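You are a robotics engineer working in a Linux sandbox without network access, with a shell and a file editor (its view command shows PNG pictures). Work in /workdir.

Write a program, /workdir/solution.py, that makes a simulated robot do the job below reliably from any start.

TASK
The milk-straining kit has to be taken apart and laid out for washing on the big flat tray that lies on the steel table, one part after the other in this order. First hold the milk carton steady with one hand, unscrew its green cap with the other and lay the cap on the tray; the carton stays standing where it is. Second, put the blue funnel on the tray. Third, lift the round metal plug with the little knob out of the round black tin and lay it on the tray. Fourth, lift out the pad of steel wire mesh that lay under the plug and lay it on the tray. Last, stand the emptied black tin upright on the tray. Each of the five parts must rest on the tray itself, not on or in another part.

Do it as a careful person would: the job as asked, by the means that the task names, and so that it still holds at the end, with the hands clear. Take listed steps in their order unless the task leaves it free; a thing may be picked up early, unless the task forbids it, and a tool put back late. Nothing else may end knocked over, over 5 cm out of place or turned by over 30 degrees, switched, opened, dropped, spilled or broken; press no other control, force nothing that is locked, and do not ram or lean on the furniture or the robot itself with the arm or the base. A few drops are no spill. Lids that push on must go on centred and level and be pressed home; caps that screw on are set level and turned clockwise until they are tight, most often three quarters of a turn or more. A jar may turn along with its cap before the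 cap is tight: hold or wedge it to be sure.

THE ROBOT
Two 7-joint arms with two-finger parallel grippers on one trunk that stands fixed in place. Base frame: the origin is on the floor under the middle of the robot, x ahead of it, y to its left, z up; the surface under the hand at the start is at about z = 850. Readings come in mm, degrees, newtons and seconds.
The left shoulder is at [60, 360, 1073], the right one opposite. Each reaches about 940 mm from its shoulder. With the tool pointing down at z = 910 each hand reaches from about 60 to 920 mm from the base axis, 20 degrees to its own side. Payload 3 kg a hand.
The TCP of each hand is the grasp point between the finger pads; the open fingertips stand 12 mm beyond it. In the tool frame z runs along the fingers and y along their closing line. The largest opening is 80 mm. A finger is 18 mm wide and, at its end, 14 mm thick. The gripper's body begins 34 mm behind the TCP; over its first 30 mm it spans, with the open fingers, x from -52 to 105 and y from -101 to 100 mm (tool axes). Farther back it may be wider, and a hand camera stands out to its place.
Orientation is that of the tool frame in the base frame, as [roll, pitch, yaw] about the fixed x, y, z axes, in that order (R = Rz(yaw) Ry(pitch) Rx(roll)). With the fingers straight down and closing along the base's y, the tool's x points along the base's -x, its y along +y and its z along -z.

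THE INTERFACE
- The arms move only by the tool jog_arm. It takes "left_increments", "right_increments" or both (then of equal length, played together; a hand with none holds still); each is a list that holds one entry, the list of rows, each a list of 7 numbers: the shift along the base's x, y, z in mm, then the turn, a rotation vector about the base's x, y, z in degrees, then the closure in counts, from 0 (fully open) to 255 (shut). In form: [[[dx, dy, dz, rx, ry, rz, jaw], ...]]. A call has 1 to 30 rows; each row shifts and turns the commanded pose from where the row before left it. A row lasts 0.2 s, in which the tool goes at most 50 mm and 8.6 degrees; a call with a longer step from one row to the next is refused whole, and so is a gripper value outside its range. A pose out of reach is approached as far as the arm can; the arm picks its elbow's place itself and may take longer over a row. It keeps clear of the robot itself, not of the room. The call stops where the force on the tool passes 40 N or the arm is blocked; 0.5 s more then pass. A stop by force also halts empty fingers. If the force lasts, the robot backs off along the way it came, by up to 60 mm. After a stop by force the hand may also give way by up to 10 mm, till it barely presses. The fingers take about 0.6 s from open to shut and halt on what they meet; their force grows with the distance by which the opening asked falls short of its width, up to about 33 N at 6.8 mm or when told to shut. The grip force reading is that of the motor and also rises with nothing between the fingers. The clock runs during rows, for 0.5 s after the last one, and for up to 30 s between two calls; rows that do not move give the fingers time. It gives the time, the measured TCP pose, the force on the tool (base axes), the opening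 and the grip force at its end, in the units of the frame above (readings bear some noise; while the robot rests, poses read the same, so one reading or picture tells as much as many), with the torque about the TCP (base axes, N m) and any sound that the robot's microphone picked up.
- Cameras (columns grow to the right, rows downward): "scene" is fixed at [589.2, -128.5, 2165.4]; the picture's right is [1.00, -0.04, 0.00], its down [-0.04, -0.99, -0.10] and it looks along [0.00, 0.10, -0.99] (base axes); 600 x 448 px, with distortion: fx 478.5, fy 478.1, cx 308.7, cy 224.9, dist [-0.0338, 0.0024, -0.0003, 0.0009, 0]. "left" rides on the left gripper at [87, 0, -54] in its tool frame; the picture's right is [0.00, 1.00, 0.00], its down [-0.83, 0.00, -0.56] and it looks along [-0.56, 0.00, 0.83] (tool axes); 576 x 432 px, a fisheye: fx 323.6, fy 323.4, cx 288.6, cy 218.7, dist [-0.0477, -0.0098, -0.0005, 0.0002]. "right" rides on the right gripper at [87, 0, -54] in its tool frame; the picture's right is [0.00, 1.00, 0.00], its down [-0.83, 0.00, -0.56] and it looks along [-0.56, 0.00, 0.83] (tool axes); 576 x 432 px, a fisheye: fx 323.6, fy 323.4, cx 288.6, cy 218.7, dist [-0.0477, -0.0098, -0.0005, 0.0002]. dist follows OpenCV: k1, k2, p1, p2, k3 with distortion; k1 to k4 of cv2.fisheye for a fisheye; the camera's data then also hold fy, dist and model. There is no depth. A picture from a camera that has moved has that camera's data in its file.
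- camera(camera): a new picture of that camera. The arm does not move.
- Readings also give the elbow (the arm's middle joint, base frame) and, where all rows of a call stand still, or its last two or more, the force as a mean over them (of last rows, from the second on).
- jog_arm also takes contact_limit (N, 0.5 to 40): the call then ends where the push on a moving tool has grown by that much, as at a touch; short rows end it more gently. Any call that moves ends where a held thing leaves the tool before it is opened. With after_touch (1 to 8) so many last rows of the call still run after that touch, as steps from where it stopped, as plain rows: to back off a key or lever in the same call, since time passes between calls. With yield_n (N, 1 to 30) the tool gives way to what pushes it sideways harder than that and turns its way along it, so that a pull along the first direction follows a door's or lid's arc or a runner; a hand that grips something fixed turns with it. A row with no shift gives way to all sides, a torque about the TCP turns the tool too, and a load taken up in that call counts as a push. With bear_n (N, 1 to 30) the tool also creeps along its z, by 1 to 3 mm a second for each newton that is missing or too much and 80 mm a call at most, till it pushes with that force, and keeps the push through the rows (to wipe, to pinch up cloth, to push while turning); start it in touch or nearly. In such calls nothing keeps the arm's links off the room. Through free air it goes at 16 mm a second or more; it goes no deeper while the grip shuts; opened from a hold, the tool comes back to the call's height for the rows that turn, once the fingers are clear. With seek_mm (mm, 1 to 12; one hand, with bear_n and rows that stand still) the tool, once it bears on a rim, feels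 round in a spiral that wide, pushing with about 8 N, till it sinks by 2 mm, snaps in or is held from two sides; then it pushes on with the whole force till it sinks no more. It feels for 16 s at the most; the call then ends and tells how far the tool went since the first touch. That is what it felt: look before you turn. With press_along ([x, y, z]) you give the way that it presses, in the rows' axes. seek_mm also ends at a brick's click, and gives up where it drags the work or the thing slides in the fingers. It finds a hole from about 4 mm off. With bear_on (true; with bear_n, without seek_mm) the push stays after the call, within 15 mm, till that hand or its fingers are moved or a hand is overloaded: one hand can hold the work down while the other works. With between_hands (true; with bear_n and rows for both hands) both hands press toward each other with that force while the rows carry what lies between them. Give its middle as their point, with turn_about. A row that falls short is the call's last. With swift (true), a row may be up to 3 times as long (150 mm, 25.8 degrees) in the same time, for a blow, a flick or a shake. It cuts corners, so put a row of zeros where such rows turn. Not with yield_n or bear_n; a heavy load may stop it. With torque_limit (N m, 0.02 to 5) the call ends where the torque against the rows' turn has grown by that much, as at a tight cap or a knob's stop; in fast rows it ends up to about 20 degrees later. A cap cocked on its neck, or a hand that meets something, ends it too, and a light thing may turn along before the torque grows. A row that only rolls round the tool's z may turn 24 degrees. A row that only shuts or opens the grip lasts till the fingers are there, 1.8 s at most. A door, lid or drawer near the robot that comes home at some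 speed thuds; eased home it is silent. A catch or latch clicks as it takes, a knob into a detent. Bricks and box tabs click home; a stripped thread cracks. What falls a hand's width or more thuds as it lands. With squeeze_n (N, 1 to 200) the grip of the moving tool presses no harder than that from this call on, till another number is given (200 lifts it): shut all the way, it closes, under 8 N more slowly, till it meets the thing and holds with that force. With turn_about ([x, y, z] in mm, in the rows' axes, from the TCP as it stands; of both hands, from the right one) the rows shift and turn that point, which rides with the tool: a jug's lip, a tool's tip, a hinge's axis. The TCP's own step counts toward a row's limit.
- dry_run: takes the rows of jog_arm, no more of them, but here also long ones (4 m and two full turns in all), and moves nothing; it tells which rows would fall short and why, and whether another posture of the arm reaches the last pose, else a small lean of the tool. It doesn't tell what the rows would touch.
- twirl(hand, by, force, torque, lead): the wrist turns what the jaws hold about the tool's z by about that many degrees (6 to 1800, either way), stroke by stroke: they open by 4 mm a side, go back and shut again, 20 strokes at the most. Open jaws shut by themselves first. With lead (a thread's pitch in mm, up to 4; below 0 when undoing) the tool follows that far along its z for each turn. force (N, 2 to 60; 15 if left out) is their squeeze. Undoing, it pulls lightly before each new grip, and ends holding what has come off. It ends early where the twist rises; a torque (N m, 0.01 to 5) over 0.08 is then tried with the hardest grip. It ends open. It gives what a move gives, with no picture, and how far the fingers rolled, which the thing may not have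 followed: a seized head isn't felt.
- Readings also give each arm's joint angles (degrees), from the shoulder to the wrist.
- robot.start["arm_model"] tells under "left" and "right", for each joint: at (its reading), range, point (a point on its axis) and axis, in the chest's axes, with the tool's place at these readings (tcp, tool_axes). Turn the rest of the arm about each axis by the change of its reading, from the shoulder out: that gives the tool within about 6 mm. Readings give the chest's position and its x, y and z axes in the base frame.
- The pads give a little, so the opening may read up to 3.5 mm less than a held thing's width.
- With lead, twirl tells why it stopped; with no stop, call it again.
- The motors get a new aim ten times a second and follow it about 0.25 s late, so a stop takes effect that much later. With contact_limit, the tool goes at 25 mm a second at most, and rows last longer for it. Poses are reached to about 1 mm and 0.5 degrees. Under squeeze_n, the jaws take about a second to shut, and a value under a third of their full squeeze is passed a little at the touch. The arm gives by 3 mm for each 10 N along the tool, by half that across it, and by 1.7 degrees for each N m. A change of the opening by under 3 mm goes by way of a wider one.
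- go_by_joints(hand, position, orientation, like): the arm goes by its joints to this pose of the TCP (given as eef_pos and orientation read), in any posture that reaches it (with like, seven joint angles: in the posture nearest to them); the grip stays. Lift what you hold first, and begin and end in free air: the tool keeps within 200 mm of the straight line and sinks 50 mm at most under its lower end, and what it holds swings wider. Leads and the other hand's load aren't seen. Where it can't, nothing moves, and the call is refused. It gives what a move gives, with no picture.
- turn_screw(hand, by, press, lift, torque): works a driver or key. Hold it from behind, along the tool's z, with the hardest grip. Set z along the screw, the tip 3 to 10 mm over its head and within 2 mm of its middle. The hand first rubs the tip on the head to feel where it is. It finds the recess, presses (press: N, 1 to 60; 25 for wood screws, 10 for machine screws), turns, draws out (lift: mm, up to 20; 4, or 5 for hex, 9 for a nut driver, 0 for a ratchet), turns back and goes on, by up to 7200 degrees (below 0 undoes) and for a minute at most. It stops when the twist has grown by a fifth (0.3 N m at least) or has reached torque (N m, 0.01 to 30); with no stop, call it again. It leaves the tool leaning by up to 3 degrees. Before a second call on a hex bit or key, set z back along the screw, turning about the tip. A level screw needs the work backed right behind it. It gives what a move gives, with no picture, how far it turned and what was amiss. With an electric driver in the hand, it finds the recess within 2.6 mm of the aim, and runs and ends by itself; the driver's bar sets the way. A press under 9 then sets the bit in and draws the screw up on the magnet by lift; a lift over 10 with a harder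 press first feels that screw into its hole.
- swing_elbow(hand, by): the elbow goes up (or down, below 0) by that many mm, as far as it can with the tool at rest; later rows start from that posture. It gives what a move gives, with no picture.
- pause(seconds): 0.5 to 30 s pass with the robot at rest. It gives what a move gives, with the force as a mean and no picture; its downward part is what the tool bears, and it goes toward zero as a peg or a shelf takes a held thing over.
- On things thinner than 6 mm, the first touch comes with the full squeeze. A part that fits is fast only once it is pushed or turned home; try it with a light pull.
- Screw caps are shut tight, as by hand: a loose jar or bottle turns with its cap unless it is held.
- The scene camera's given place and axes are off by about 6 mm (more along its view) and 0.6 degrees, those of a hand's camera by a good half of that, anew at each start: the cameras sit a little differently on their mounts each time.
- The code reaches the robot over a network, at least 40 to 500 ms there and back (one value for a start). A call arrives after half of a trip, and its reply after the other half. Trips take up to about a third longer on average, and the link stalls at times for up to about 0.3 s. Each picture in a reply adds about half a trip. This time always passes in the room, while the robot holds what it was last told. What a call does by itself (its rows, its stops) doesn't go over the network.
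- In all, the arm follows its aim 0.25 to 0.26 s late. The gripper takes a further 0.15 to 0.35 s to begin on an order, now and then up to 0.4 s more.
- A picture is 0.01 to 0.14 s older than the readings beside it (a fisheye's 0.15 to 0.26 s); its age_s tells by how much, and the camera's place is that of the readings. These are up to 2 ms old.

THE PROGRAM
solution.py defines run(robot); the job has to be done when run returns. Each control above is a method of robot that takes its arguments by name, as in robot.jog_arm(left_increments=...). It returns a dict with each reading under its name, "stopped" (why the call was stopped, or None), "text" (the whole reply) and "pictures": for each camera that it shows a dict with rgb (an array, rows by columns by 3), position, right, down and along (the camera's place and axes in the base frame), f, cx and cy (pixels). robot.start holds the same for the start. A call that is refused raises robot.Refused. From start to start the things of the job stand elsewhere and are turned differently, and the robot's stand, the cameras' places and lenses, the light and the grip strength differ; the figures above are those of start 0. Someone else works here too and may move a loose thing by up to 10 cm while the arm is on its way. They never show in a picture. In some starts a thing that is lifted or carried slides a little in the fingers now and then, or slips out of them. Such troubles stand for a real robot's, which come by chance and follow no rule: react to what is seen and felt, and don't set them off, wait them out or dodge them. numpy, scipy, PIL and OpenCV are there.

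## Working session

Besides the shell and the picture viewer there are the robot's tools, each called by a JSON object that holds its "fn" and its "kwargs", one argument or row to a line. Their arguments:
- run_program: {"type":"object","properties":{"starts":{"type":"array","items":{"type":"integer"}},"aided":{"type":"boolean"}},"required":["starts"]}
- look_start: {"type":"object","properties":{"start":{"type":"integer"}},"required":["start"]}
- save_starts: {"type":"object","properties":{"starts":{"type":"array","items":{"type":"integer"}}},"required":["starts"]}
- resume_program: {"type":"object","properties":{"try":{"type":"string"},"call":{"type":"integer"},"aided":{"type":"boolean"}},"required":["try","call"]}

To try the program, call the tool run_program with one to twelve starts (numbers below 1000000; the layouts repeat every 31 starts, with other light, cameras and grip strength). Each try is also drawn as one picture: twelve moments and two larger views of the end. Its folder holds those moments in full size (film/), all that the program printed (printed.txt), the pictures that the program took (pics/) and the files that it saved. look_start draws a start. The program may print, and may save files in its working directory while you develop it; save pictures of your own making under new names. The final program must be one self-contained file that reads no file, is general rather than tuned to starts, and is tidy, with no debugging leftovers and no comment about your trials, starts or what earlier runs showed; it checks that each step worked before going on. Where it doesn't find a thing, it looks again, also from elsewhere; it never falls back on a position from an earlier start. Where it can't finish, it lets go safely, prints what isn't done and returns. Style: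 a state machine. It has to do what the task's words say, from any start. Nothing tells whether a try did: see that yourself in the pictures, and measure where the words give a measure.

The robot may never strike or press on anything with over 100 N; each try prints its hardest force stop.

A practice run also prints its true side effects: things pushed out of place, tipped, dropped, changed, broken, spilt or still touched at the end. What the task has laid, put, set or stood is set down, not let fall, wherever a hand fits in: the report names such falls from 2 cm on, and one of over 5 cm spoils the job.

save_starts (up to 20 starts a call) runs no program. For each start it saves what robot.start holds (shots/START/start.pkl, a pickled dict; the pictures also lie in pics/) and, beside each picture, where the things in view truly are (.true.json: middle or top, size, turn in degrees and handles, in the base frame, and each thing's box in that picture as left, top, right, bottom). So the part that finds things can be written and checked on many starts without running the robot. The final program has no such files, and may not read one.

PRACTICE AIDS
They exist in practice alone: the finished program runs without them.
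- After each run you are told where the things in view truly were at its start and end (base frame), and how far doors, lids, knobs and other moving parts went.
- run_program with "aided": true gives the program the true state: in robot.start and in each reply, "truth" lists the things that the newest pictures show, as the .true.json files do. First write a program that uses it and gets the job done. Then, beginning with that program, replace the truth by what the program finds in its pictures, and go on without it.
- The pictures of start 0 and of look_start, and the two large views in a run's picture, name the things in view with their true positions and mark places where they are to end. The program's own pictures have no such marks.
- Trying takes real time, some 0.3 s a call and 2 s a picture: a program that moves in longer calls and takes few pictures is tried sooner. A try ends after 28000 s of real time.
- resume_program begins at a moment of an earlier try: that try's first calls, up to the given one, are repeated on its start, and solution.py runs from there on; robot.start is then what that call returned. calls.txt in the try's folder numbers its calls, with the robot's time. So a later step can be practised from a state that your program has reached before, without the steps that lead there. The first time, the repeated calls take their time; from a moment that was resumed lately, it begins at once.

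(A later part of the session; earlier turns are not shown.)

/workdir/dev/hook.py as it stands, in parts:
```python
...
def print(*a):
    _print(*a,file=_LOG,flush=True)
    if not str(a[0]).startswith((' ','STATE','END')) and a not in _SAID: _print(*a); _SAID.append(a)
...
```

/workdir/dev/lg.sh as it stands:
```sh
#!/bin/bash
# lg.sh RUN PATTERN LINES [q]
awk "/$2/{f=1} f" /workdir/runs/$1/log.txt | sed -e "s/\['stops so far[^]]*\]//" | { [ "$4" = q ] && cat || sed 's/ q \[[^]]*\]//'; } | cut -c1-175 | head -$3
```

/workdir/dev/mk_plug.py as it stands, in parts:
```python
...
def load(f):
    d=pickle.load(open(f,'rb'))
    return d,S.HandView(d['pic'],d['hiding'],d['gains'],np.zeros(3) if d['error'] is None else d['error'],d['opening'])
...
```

```bash
cd /workdir; python3 - <<'E'
import pickle,numpy as np
F=pickle.load(open('/workdir/dev/plugf.pkl','rb'))
np.set_printoptions(precision=2,suppress=True,linewidth=160)
def sc(f,a,r0,k): return (a*f['low']+(1-a)*f['s'])-k*max(f['rough']-r0,0)-3*max(f['col']-0.03,0)
for a,r0,k in((0,0,0),(0.5,-2.4,0.7),(0.7,-2.4,0.7),(1,-2.4,0.7),(0.7,-2.4,1.2)):
    print('a',a,r0,k)
    for lab,G in (('confirm',[f for f in F if f['kind']=='true' and 'confirm_plug' in f['f']]),('pick/hover',[f for f in F if f['kind']=='true' and ('pick_plug' in f['f'] or 'hover_plug' in f['f']) and f['seen']>.6]),
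       ('  low z',[f for f in F if f['kind']=='true' and ('pick_plug' in f['f'] or 'hover_plug' in f['f']) and f['seen']>.6 and f['z']<880]),
       ('rest',[f for f in F if f['kind']=='true' and 'plug' not in f['f'] and f['seen']>.6]),
       ('pad',[f for f in F if f['kind']=='pad']),('other',[f for f in F if f['kind']=='other' and not f['tipped']]),('otherT',[f for f in F if f['kind']=='other' and f['tipped']])):
        s=np.array([sc(f,a,r0,k) for f in G]); print('   ',lab.ljust(11),len(G),np.sort(s)[:8] if G[0]['kind']=='true' else np.sort(s)[::-1][[0,1,2,3,4,6,10,15,20]])
bad=sorted([f for f in F if f['kind'] in('other','pad')],key=lambda f:-sc(f,.7,-2.4,.7))[:12]
for f in bad: print(f['f'][14:],f['kind'],f['tipped'],*[f"{k} {f[k]:.2f}" for k in('s','seen','low','rough','col','dist')])
bad=sorted([f for f in F if f['kind']=='true' and 'plug' in f['f']],key=lambda f:sc(f,.7,-2.4,.7))[:12]
for f in bad: print(f['f'][14:],f['kind'],f['tipped'],*[f"{k} {f[k]:.2f}" for k in('s','seen','low','rough','col','dist','z')])
E
```

```text
a 0 0 0
    confirm     54 [0.51 0.52 0.53 0.53 0.54 0.54 0.55 0.55]
    pick/hover  211 [0.43 0.45 0.46 0.47 0.47 0.47 0.48 0.48]
      low z     72 [0.43 0.45 0.46 0.47 0.47 0.47 0.48 0.48]
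    rest        147 [0.31 0.33 0.35 0.37 0.39 0.39 0.4  0.41]
    pad         69 [0.75 0.72 0.71 0.7  0.7  0.69 0.64 0.58 0.55]
    other       201 [0.77 0.6  0.59 0.58 0.54 0.52 0.5  0.48 0.45]
    otherT      738 [0.74 0.68 0.65 0.61 0.6  0.58 0.56 0.56 0.55]
a 0.5 -2.4 0.7
    confirm     54 [0.43 0.45 0.47 0.47 0.47 0.47 0.47 0.48]
    pick/hover  211 [0.37 0.39 0.4  0.4  0.4  0.4  0.4  0.41]
      low z     72 [0.37 0.39 0.4  0.4  0.4  0.4  0.4  0.41]
    rest        147 [-0.24  0.1   0.13  0.23  0.24  0.25  0.28  0.3 ]
    pad         69 [0.69 0.61 0.54 0.53 0.52 0.48 0.36 0.31 0.29]
    other       201 [0.54 0.53 0.5  0.44 0.41 0.39 0.34 0.32 0.31]
    otherT      738 [0.59 0.56 0.56 0.54 0.47 0.47 0.45 0.43 0.4 ]
a 0.7 -2.4 0.7
    confirm     54 [0.38 0.41 0.43 0.43 0.44 0.44 0.44 0.45]
    pick/hover  211 [0.35 0.37 0.37 0.37 0.37 0.37 0.37 0.38]
      low z     72 [0.35 0.37 0.37 0.37 0.37 0.37 0.37 0.38]
    rest        147 [-0.28  0.04  0.09  0.17  0.18  0.21  0.24  0.26]
    pad         69 [0.67 0.62 0.52 0.52 0.5  0.44 0.35 0.32 0.31]
    other       201 [0.56 0.53 0.51 0.42 0.36 0.36 0.3  0.27 0.26]
    otherT      738 [0.65 0.62 0.61 0.6  0.5  0.49 0.44 0.38 0.37]
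a 1 -2.4 0.7
    confirm     54 [0.31 0.37 0.37 0.37 0.39 0.4  0.4  0.4 ]
    pick/hover  211 [0.29 0.31 0.32 0.33 0.33 0.33 0.33 0.34]
      low z     72 [0.29 0.31 0.32 0.33 0.33 0.33 0.33 0.34]
    rest        147 [-0.35 -0.06  0.04  0.08  0.1   0.14  0.18  0.18]
    pad         69 [0.65 0.63 0.5  0.5  0.46 0.4  0.37 0.35 0.28]
    other       201 [0.59 0.54 0.51 0.39 0.32 0.29 0.28 0.21 0.2 ]
    otherT      738 [0.74 0.7  0.68 0.68 0.55 0.52 0.43 0.39 0.33]
a 0.7 -2.4 1.2
    confirm     54 [0.38 0.41 0.43 0.43 0.44 0.44 0.44 0.45]
    pick/hover  211 [0.31 0.35 0.37 0.37 0.37 0.37 0.37 0.37]
      low z     72 [0.35 0.37 0.37 0.37 0.37 0.37 0.37 0.38]
    rest        147 [-0.61 -0.08  0.03  0.1   0.13  0.17  0.18  0.19]
    pad         69 [0.67 0.59 0.47 0.42 0.39 0.37 0.27 0.12 0.1 ]
    other       201 [0.56 0.53 0.51 0.42 0.36 0.36 0.3  0.27 0.26]
    otherT      738 [0.65 0.62 0.61 0.6  0.5  0.47 0.42 0.38 0.37]
021_start28/v110_l_pick_tin.pkl pad True s 0.72 seen 1.00 low 0.65 rough -2.44 col 0.00 dist 488.87
014_start2/v128_r_inspect_None.pkl other True s 0.44 seen 0.35 low 0.74 rough -2.47 col 0.00 dist 548.32
021_start23/v137_r_inspect_None.pkl other True s 0.42 seen 0.32 low 0.70 rough -2.54 col 0.00 dist 548.87
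021_start23/v112_l_pick_tin.pkl pad True s 0.62 seen 0.51 low 0.67 rough -2.35 col 0.00 dist 509.65
014_start12/v166_r_inspect_None.pkl other True s 0.43 seen 0.36 low 0.68 rough -2.56 col 0.00 dist 544.41
024_start38/v116_l_pick_plug.pkl other True s 0.41 seen 0.36 low 0.68 rough -2.50 col 0.00 dist 561.91
024_start38/v116_l_pick_plug.pkl other False s 0.49 seen 0.44 low 0.59 rough -2.49 col 0.00 dist 581.62
014_start3/v099_r_pick_tin.pkl other False s 0.52 seen 0.51 low 0.54 rough -2.60 col 0.00 dist 408.48
024_start34/v237_r_pick_tin.pkl pad True s 0.64 seen 1.00 low 0.57 rough -2.31 col 0.00 dist 367.68
024_start34/v244_r_pick_tin.pkl pad True s 0.70 seen 1.00 low 0.65 rough -2.19 col 0.00 dist 420.76
014_start3/v102_r_pick_tin.pkl other False s 0.50 seen 0.50 low 0.51 rough -2.49 col 0.00 dist 410.77
024_start34/v237_r_pick_tin.pkl other True s 0.39 seen 0.41 low 0.55 rough -2.63 col 0.00 dist 484.07
022_start30/v110_r_pick_plug.pkl true False s 0.43 seen 1.00 low 0.31 rough -2.55 col 0.00 dist 341.44 z 853.70
022_start25/v111_l_hover_plug.pkl true False s 0.54 seen 1.00 low 0.29 rough -2.89 col 0.00 dist 196.09 z 849.70
021_start25/v144_r_pick_plug.pkl true False s 0.47 seen 1.00 low 0.32 rough -2.52 col 0.00 dist 357.83 z 853.70
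021_start25/v174_r_pick_plug.pkl true False s 0.46 seen 1.00 low 0.33 rough -2.57 col 0.00 dist 356.67 z 853.70
021_start25/v179_r_pick_plug.pkl true False s 0.48 seen 1.00 low 0.33 rough -2.57 col 0.00 dist 356.00 z 853.70
021_start25/v159_r_pick_plug.pkl true False s 0.48 seen 1.00 low 0.33 rough -2.54 col 0.00 dist 357.21 z 853.70
022_start30/v120_r_pick_plug.pkl true False s 0.45 seen 1.00 low 0.34 rough -2.60 col 0.00 dist 340.70 z 853.70
021_start25/v184_r_pick_plug.pkl true False s 0.47 seen 1.00 low 0.34 rough -2.53 col 0.00 dist 356.62 z 853.70
021_start25/v189_r_pick_plug.pkl true False s 0.47 seen 1.00 low 0.34 rough -2.51 col 0.00 dist 356.00 z 853.70
022_start30/v137_r_confirm_plug.pkl true False s 0.55 seen 1.00 low 0.31 rough -2.88 col 0.00 dist 141.45 z 853.70
021_start25/v194_r_pick_plug.pkl true False s 0.48 seen 1.00 low 0.35 rough -2.53 col 0.00 dist 356.27 z 853.70
021_start25/v149_r_pick_plug.pkl true False s 0.48 seen 1.00 low 0.35 rough -2.53 col 0.00 dist 357.32 z 853.70
```

```bash
cd /workdir; dev/lg.sh 024_start36 "STATE hold_carton" 40 q | cut -c1-150; grep -c "STATE leave_carton" runs/023*/log.txt; for r in runs/023*; do echo $r $(grep STATE $r/log.txt | sed -n '5,8p' | awk '{print $2}'); done
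```

```text
STATE hold_carton cap cpu 3
  15 t=36.0 jog14 r [ 397.7 -145.4 1171.5] F [ 0.2  0.4 -0.8] w 80.1 0.0 q [ 26 -17   7 120  -2  95 -12]  
       fit carton 0.69 seen 1.00 z 850 err [-0.9 -1.1]
     see carton 0.69 seen 1.00 [ 348.1 -192.1] z 850 yaw 11.0  err [-0.9 -1.1] 0.0
  17 t=37.2 jog2 l [ 434.9 -175.1 1019.1] F [ 0.7  0.4 -0.4] w 80.0 0.0 q [  18   65   39   56   37  113 -115]  
  18 t=42.3 jog23 l [ 371.1 -187.2 1020.9] F [-0.3  0.4  0.5] w 80.0 0.1 q [  16   56   41   74   39  104 -119]  
  19 t=44.3 jog1 l [ 370.9 -186.7 1020.7] F [-0.5  1.6  0.7] w 60.1 22.2 q [  16   56   41   75   39  104 -119]  
STATE unscrew cap cpu 3
       fit carton 0.68 seen 0.96 z 850 err [-0.7 -1. ]
     see carton 0.68 seen 0.96 [ 348.3 -192. ] z 850 yaw 11.5  err [-0.7 -1. ] 0.5
  21 t=46.5 jog7 r [ 349.4 -191.8 1114.6] F [ 0.5 -0.2 -0.6] w 55.9 0.3 q [ 28 -41   2 149   1  71 -16]  
  22 t=47.7 jog3 r [ 348.1 -193.4 1074.5] F [ 0.2 -0.3  0.5] w 55.9 0.0 q [ 28 -40   2 155   2  65 -17]  
  23 t=49.5 jog6 r [ 347.5 -191.2 1058.5] F [ 0.1 -0.7 -0.1] w 55.9 0.0 q [ 28 -39   2 156   2  62 -16]  
   TRUTH moved cap [349.0, -191.0, 1051.0] -> [349.0, -193.0, 1060.0] yaw 61.0 tilt 0
  24 t=89.7 twi0 r [ 348.5 -192.7 1069. ] F [0.6 0.3 0.3] w 26.1 25.7 q [  91  -64  -50  152  -44   84 -206] it has come off its thread and is still h
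  25 t=91.3 jog5 r [ 349.1 -192.2 1100.7] F [0.  0.6 1. ] w 26.0 43.2 q [  98  -69  -49  147  -45   92 -202]  
  26 t=97.9 jog30 r [ 348.8 -192.  1098.8] F [-0.9  0.4  0.3] w 26.0 42.9 q [ 49 -42 -16 151 -11  70 -17]  
  27 t=99.5 jog5 r [ 348.7 -191.5 1099. ] F [ 0.4  0.  -0.1] w 26.0 43.1 q [ 47 -42 -14 151 -10  70  -6]  
STATE place cap cpu 3
STATE leave_carton cap cpu 3
  28 t=101.0 jog1 l [ 371.2 -186.9 1020.7] F [-0.2  0.1  0.8] w 80.0 0.1 q [  16   56   41   75   39  104 -119]  
  29 t=103.2 jog8 l [ 433.2 -174.4 1020.1] F [ 1.2 -1.2 -0.2] w 80.0 0.0 q [  18   65   40   56   36  113 -114]  
  30 t=107.6 jog17 r [ 380.7 -520.4 1111.8] F [-0.6 -0.1  0. ] w 26.0 43.4 q [ 26 -50 -42 144 -32  79 -37]  
  31 t=109.3 jog6 l [ 436.4 -175.2 1149.7] F [-0.9  0.5  0.8] w 80.0 0.1 q [  17   60   45   50   42  118 -102]  
  32 t=111.2 go_0 l [ 517.7  -42.6 1171.2] F [-0.3  0.6 -0.9] w 80.0 0.1 q [  4  35  34  69  31 110 -92]  
  33 t=113.3 go_0 l [ 562.5  134.  1208.5] F [ 0.  -0.1  0.3] w 80.0 0.1 q [ -4  12  20  85  25 105 -86]  
  34 t=114.8 go_0 l [ 510.7  371.3 1271.2] F [-0.7 -0.7  0.4] w 80.0 0.0 q [-16 -15   7 105  16  97 -77]  
  35 t=116.2 go_0 l [ 378.8  519.9 1299.7] F [-1.2 -0.2 -0.1] w 80.0 0.1 q [-27 -36  -4 121   9  92 -70]  
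STATE place cap cpu 4
  37 t=119.7 jog1 r [ 379.8 -519.   986.8] F [ 0.6 -0.6 -0.4] w 0.0 34.4 q [ 27 -44 -55 157 -41  60 -35] DROP: the held thing left the tool 
place (cap): the part slipped from the right hand
STATE recover cap cpu 5
  38 t=120.5 jog1 r [ 379.8 -519.   986.8] F [0.2 0.5 0.4] w 0.0 33.9 q [ 27 -44 -55 157 -41  60 -35]  
  39 t=121.7 jog1 r [ 379.8 -519.   986.8] F [-0.5  0.5  0. ] w 56.2 0.1 q [ 27 -44 -55 157 -41  60 -35]  
  40 t=123.4 jog5 r [ 380.1 -519.9 1047.1] F [-0.1  0.1  0. ] w 56.2 0.0 q [ 25 -48 -48 152 -36  70 -36]  
STATE pick cap cpu 5
  41 t=127.1 jog9 r [ 435.1 -481.9 1121.7] F [-0.2  1.2  1.4] w 79.8 0.0 q [ 33 -28 -38 131 -26  88 -28]  
FELL cap [375.0, -517.0, 857.0] yaw -175.0 tilt 8
       fit cap 0.61 seen 1.00 z 850 err [-1.8 -2.1]
       fit cap 0.36 seen 1.00 z 850 err [-3.3  0.6]
runs/023_start17/log.txt:1
runs/023_start20/log.txt:1
runs/023_start22/log.txt:1
runs/023_start25/log.txt:1
runs/023_start26/log.txt:1
runs/023_start31/log.txt:1
runs/023_start36/log.txt:1
runs/023_start39/log.txt:1
runs/023_start4/log.txt:1
runs/023_start40/log.txt:1
runs/023_start41/log.txt:1
runs/023_start42/log.txt:1
runs/023_start17 place leave_carton place confirm
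runs/023_start20 place leave_carton place confirm
runs/023_start22 place confirm leave_carton pick
runs/023_start25 place confirm leave_carton pick
runs/023_start26 place confirm leave_carton pick
runs/023_start31 place confirm leave_carton pick
runs/023_start36 place leave_carton place confirm
runs/023_start39 place confirm leave_carton pick
runs/023_start4 place leave_carton place confirm
runs/023_start40 place leave_carton place confirm
runs/023_start41 place leave_carton place confirm
runs/023_start42 place leave_carton place confirm
```

View /workdir/runs/024_start36/film.png

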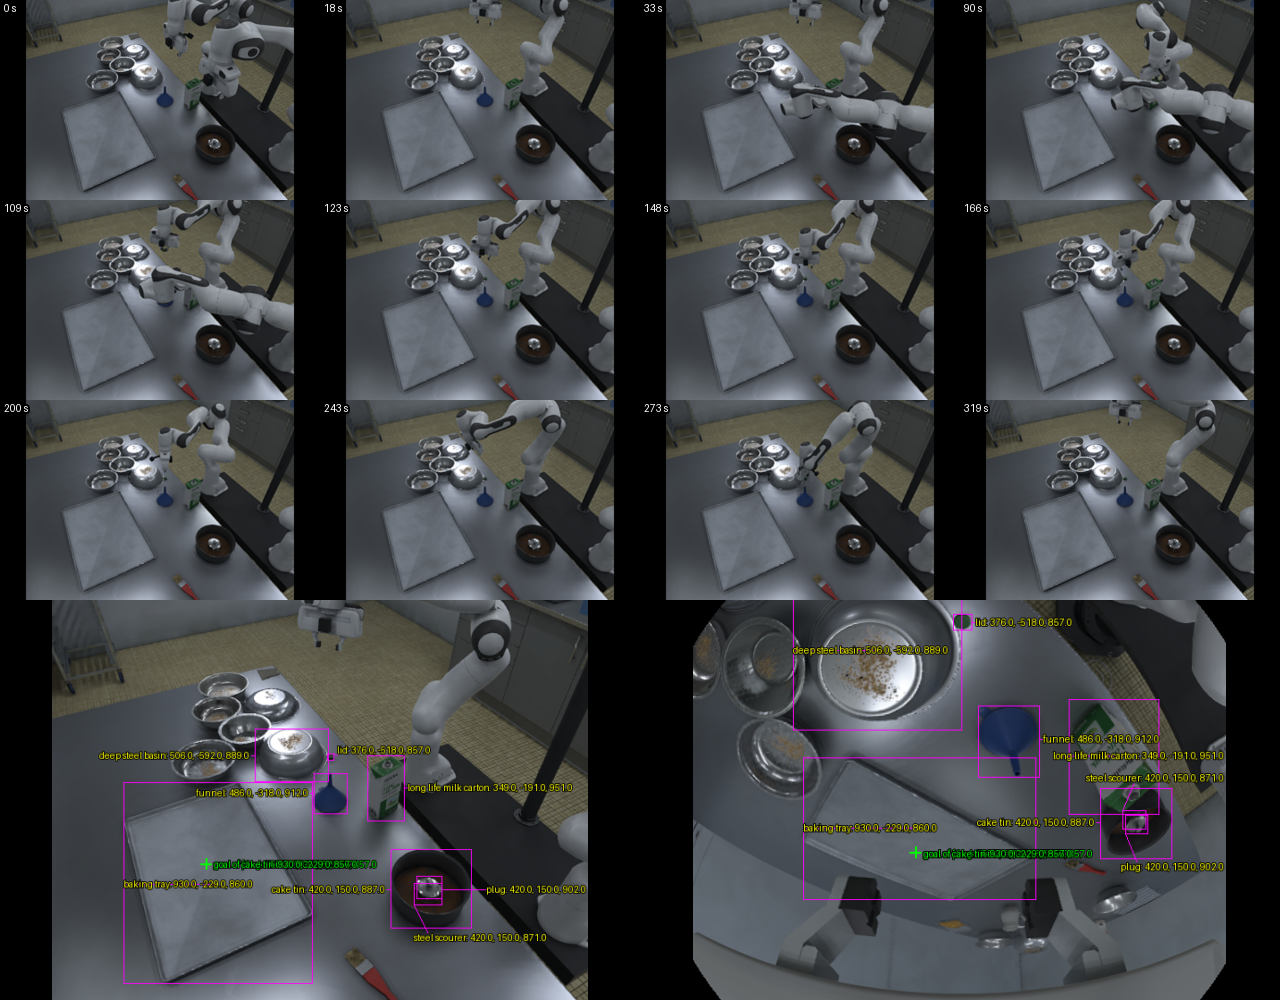

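```bash
cd /workdir; for f in $(grep -l "left the tool" runs/*/log.txt); do grep -v DROP $f | grep -B4 "left the tool" | grep -v "fit\|see " | sed -e "s/\['stops so far[^]]*\]//" -e 's/ q \[[^]]*\]//' | cut -c1-125 | sed "s|^|${f:5:11} |" ; done | grep -v "slide_pad" | tail -90
```

```text
014_start18   105 t=239.0 jog18 l [428.8 207.4 890.8] F [-0.7  0.4  0.5] w 80.0 0.0 stopped in row 18 (left hand): the force on the tool 
014_start18   106 t=240.3 jog4 l [428.5 207.  890.5] F [ 0.4  0.6 -0.7] w 80.0 0.1 stopped in row 4 (left hand): the force on the tool ch
014_start18   107 t=241.2 jog2 l [429.3 207.9 890.6] F [0.3 0.5 0.1] w 80.0 0.1  
014_start18   108 t=243.1 jog1 l [429.2 207.6 890.6] F [-0.5  0.3  0.4] w 58.8 0.9 stopped in row 1 (left hand): the held thing left the 
014_start18 --
014_start18 STATE grasp pad cpu 11
014_start18   116 t=255.1 jog5 l [427.  206.  954.9] F [0.1 0.8 0.8] w 80.2 0.1  
014_start18   117 t=259.4 jog18 l [427.5 205.8 890.2] F [-0.4 -0.9 -0.2] w 80.2 0.1 stopped in row 18 (left hand): the force on the tool 
014_start18   118 t=261.6 jog1 l [427.6 205.9 890.2] F [0.3 0.  0.2] w 68.7 2.7 stopped in row 1 (left hand): the held thing left the too
014_start2/ STATE grasp pad cpu 9
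014_start2/   84 t=205.6 jog5 r [372.8 199.8 956.7] F [-0.1  0.6  0.2] w 79.9 0.1  
014_start2/   85 t=210.0 jog19 r [371.  200.9 886.2] F [-0.3  0.5 -0.6] w 79.9 0.2  
014_start2/   86 t=211.3 jog1 r [371.  200.8 886.2] F [ 0.5 -0.1 -0.6] w 58.2 6.2  
014_start2/   87 t=212.5 jog4 r [372.  200.6 898.8] F [-0.2  0.4  0.3] w 69.9 0.1 stopped in row 3 (right hand): the held thing left the 
014_start7/   84 t=198.4 jog5 l [369.8 249.7 955.2] F [ 0.3 -0.5 -0.5] w 80.1 0.0  
014_start7/   85 t=203.0 jog19 l [369.8 249.4 887.4] F [ 0.3 -0.8 -0.8] w 80.1 0.2  
014_start7/    TRUTH moved pad [369.0, 249.0, 871.0] -> [369.0, 250.0, 874.0] yaw -90.0 tilt 0
014_start7/   86 t=204.2 jog1 l [369.8 249.4 887.2] F [ 0.3  0.2 -0.4] w 58.5 7.4  
014_start7/   87 t=205.7 jog4 l [369.4 249.5 908.6] F [-1.4  0.3  0.4] w 70.9 0.1 stopped in row 4 (left hand): the held thing left the t
014_start9/   92 t=227.9 jog5 r [371.5 198.  952.7] F [-0.1  0.2 -0.5] w 79.5 0.0  
014_start9/   93 t=232.3 jog18 r [370.1 196.7 887.6] F [ 0.  -0.2  0.3] w 79.5 0.1  
014_start9/    TRUTH moved pad [371.0, 199.0, 871.0] -> [371.0, 197.0, 874.0] yaw -90.0 tilt 0
014_start9/   94 t=233.6 jog1 r [370.1 196.6 887.6] F [-0.8 -0.8 -0.7] w 56.8 16.5  
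014_start9/   95 t=234.6 jog4 r [370.  196.5 887.5] F [ 1.2 -0.2  0.2] w 59.0 0.0 stopped in row 1 (right hand): the held thing left the 
014_start9/ --
014_start9/ STATE grasp pad cpu 12
014_start9/   102 t=247.9 jog5 r [368.2 194.9 955.9] F [ 0.2 -0.7  0.1] w 80.1 0.2  
014_start9/   103 t=252.5 jog19 r [368.5 195.3 886. ] F [-0.9  0.6  0. ] w 80.1 0.2  
014_start9/   104 t=254.7 jog1 r [368.5 195.2 885.9] F [-0.4  0.5 -1.5] w 56.2 3.3 stopped in row 1 (right hand): the held thing left the
021_start17 STATE place cap cpu 3
021_start17 STATE leave_carton cap cpu 3
021_start17   27 t=75.1 jog1 r [ 464.5   45.5 1020.4] F [ 0.1 -1.1  0.6] w 80.0 0.0  
021_start17   28 t=77.3 jog8 r [ 501.6   -6.1 1020.6] F [0.7 0.4 0.2] w 80.0 0.0  
021_start17   29 t=82.9 jog21 l [ 380.   520.5 1111.2] F [ 0.  -0.4 -0.1] w 0.0 16.6 stopped in row 21 (left hand): the held thing left t
021_start22    TRUTH moved tin [421.0, 200.0, 887.0] -> [417.0, 200.0, 887.0] yaw -89.0 tilt 0
021_start22   110 t=275.7 jog1 l [356.5 124.  900.1] F [ 1.4 -1.3 -0.7] w 4.4 42.4  
021_start22   111 t=277.3 jog4 l [355.4 123.6 923.9] F [-0.6  0.2 -3.8] w 4.4 41.5  
021_start22 STATE place tin cpu 8
021_start22   112 t=280.0 jog22 l [443.  111.4 995.9] F [-0.1  0.3 -1. ] w 0.0 31.1 stopped in row 8 (left hand): the held thing left the
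021_start22 --
021_start22   128 t=308.4 jog15 l [328.9 112.8 899. ] F [-0.1 -0.7  0.3] w 44.1 0.2  
021_start22   129 t=309.8 jog1 l [328.8 112.9 899.1] F [-0.4  1.   0.2] w 3.9 41.7  
021_start22   130 t=311.4 jog4 l [328.3 114.5 922.9] F [ 0.3 -0.6 -3.8] w 3.9 42.1  
021_start22 STATE place tin cpu 10
021_start22   131 t=315.7 jog23 l [621.   77.5 968.8] F [ 1.3 -0.3 -1.4] w 0.0 32.4 stopped in row 16 (left hand): the held thing left th
022_start30   166 t=370.9 jog5 l [424.1 135.  955.8] F [ 0.4 -0.1 -0.4] w 79.6 0.1  
022_start30   167 t=374.8 jog17 l [422.8 134.8 893.2] F [ 0.  -0.1  0. ] w 79.6 0.1  
022_start30   168 t=375.9 jog1 l [422.8 134.8 893.2] F [ 0.3 -0.1  0. ] w 61.3 2.5  
022_start30   169 t=376.9 jog10 l [420.8 136.  893.1] F [-0.3 -0.1 -0.3] w 60.9 1.5 stopped in row 2 (left hand): the held thing left the
023_start17    TRUTH moved funnel [278.0, -207.0, 912.0] -> [278.0, -210.0, 913.0] yaw -95.0 tilt 0
023_start17   50 t=120.3 jog1 l [ 279.7 -199.7  952.1] F [0.9 0.  0.3] w 16.8 22.3  
023_start17   51 t=121.7 jog4 l [ 280.5 -199.1  976.2] F [ 0.  -0.4  0.1] w 16.8 22.2  
023_start17 STATE place funnel cpu 7
023_start17   52 t=125.9 jog27 l [ 537.1  -84.6 1046.8] F [1.4 0.7 0. ] w 0.0 24.2 stopped in row 16 (left hand): the held thing left the
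023_start22    TRUTH moved pad [401.0, 188.0, 871.0] -> [397.0, 189.0, 873.0] yaw -87.0 tilt 3
023_start22   106 t=275.9 jog1 l [400.7 192.7 883.7] F [-1.3  2.4 22.6] w 37.9 40.9  
023_start22   107 t=277.6 jog4 l [399.6 193.2 902.7] F [1.1 0.8 0.4] w 34.2 37.0  
023_start22 STATE place pad cpu 15
023_start22   108 t=279.6 jog23 l [398.9 191.2 956.3] F [ 0.3 -0.6  0.7] w 0.0 29.4 stopped in row 4 (left hand): the held thing left the
024_start30 STATE grasp plug cpu 16
024_start30   96 t=228.4 jog5 l [369.7 149.5 953.8] F [ 0.8 -0.9  0.9] w 49.9 0.0  
024_start30   97 t=231.4 jog12 l [370.  149.2 911.5] F [-0.6 -0.6 -0.2] w 49.9 0.1  
024_start30   98 t=233.2 jog1 l [370.  149.1 911.5] F [-0.1  0.7 -0.4] w 19.8 27.8  
024_start30   99 t=235.2 jog4 l [371.  148.9 936.7] F [-0.4  0.3  0.5] w 0.0 18.8 stopped in row 4 (left hand): the held thing left the t
024_start34   86 t=247.2 jog5 r [ 597.6 -134.5  996.2] F [ 0.4 -0.5 -0.1] w 59.7 0.0  
024_start34   87 t=250.6 jog12 r [ 597.  -134.6  955.6] F [0.5 0.2 0. ] w 59.7 0.0  
024_start34    TRUTH moved funnel [595.0, -134.0, 924.0] -> [600.0, -138.0, 925.0] yaw -115.0 tilt 8
024_start34   88 t=253.7 jog1 r [ 597.  -134.5  955.7] F [ 0.   0.1 -0.2] w 15.1 22.2  
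024_start34   89 t=256.3 jog4 r [ 597.4 -134.2  980.3] F [ 0.1 -0.2  1.1] w 0.0 6.7 stopped in row 4 (right hand): the held thing left th
024_start34 --
024_start34   178 t=460.0 jog5 l [411.8 217.2 955.8] F [0.2 0.  1.3] w 79.6 0.1  
024_start34   179 t=464.3 jog17 l [411.6 217.8 893.3] F [-0.9  0.  -0.3] w 79.6 0.0  
024_start34   180 t=466.3 jog1 l [411.5 217.9 893.3] F [-0.2 -0.4  0. ] w 60.9 0.3 stopped in row 1 (left hand): the held thing left the 
024_start34 --
024_start34    TRUTH moved pad [398.0, 228.0, 871.0] -> [398.0, 224.0, 876.0] yaw -123.0 tilt 6
024_start34   190 t=492.5 jog1 l [399.5 226.8 885.1] F [ 2.4  0.  16.2] w 38.1 30.8  
024_start34   191 t=494.3 jog4 l [396.6 228.8 903.2] F [-0.5  0.4 -0.1] w 36.6 28.7  
024_start34 STATE place pad cpu 34
024_start34   192 t=497.4 jog19 l [507.3 170.9 978.7] F [ 0.9 -1.3 -1.1] w 0.2 23.2 stopped in row 10 (left hand): the held thing left th
024_start38 STATE grasp plug cpu 25
024_start38   121 t=320.5 jog5 l [561.4 164.4 955.1] F [-0.1  0.2 -0.1] w 50.1 0.1  
024_start38   122 t=325.9 jog22 l [561.5 163.7 873.2] F [0.1 0.3 0.5] w 50.1 0.0  
024_start38   123 t=329.5 jog1 l [561.7 164.  873.2] F [-0.5 -0.2 -0.4] w 19.3 25.6  
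024_start38   124 t=332.0 jog4 l [561.4 164.  898. ] F [ 0.  -0.9  0. ] w 0.0 0.0 stopped in row 4 (left hand): the held thing left the t
024_start38 --
024_start38   212 t=551.7 jog16 r [303.4 172.  898.3] F [-0.8 -0.3  0. ] w 43.9 0.0  
024_start38   213 t=553.5 jog1 r [303.4 172.1 898.6] F [0.1 0.7 1.6] w 4.6 43.7  
024_start38   214 t=555.3 jog4 r [303.1 171.6 922.3] F [ 0.3  0.1 -4. ] w 4.6 44.0  
024_start38 STATE place tin cpu 39
024_start38   215 t=558.3 jog30 r [ 401.   181.4 1000.4] F [1.5 0.  1.9] w 0.2 34.3 stopped in row 9 (right hand): the held thing left th
```

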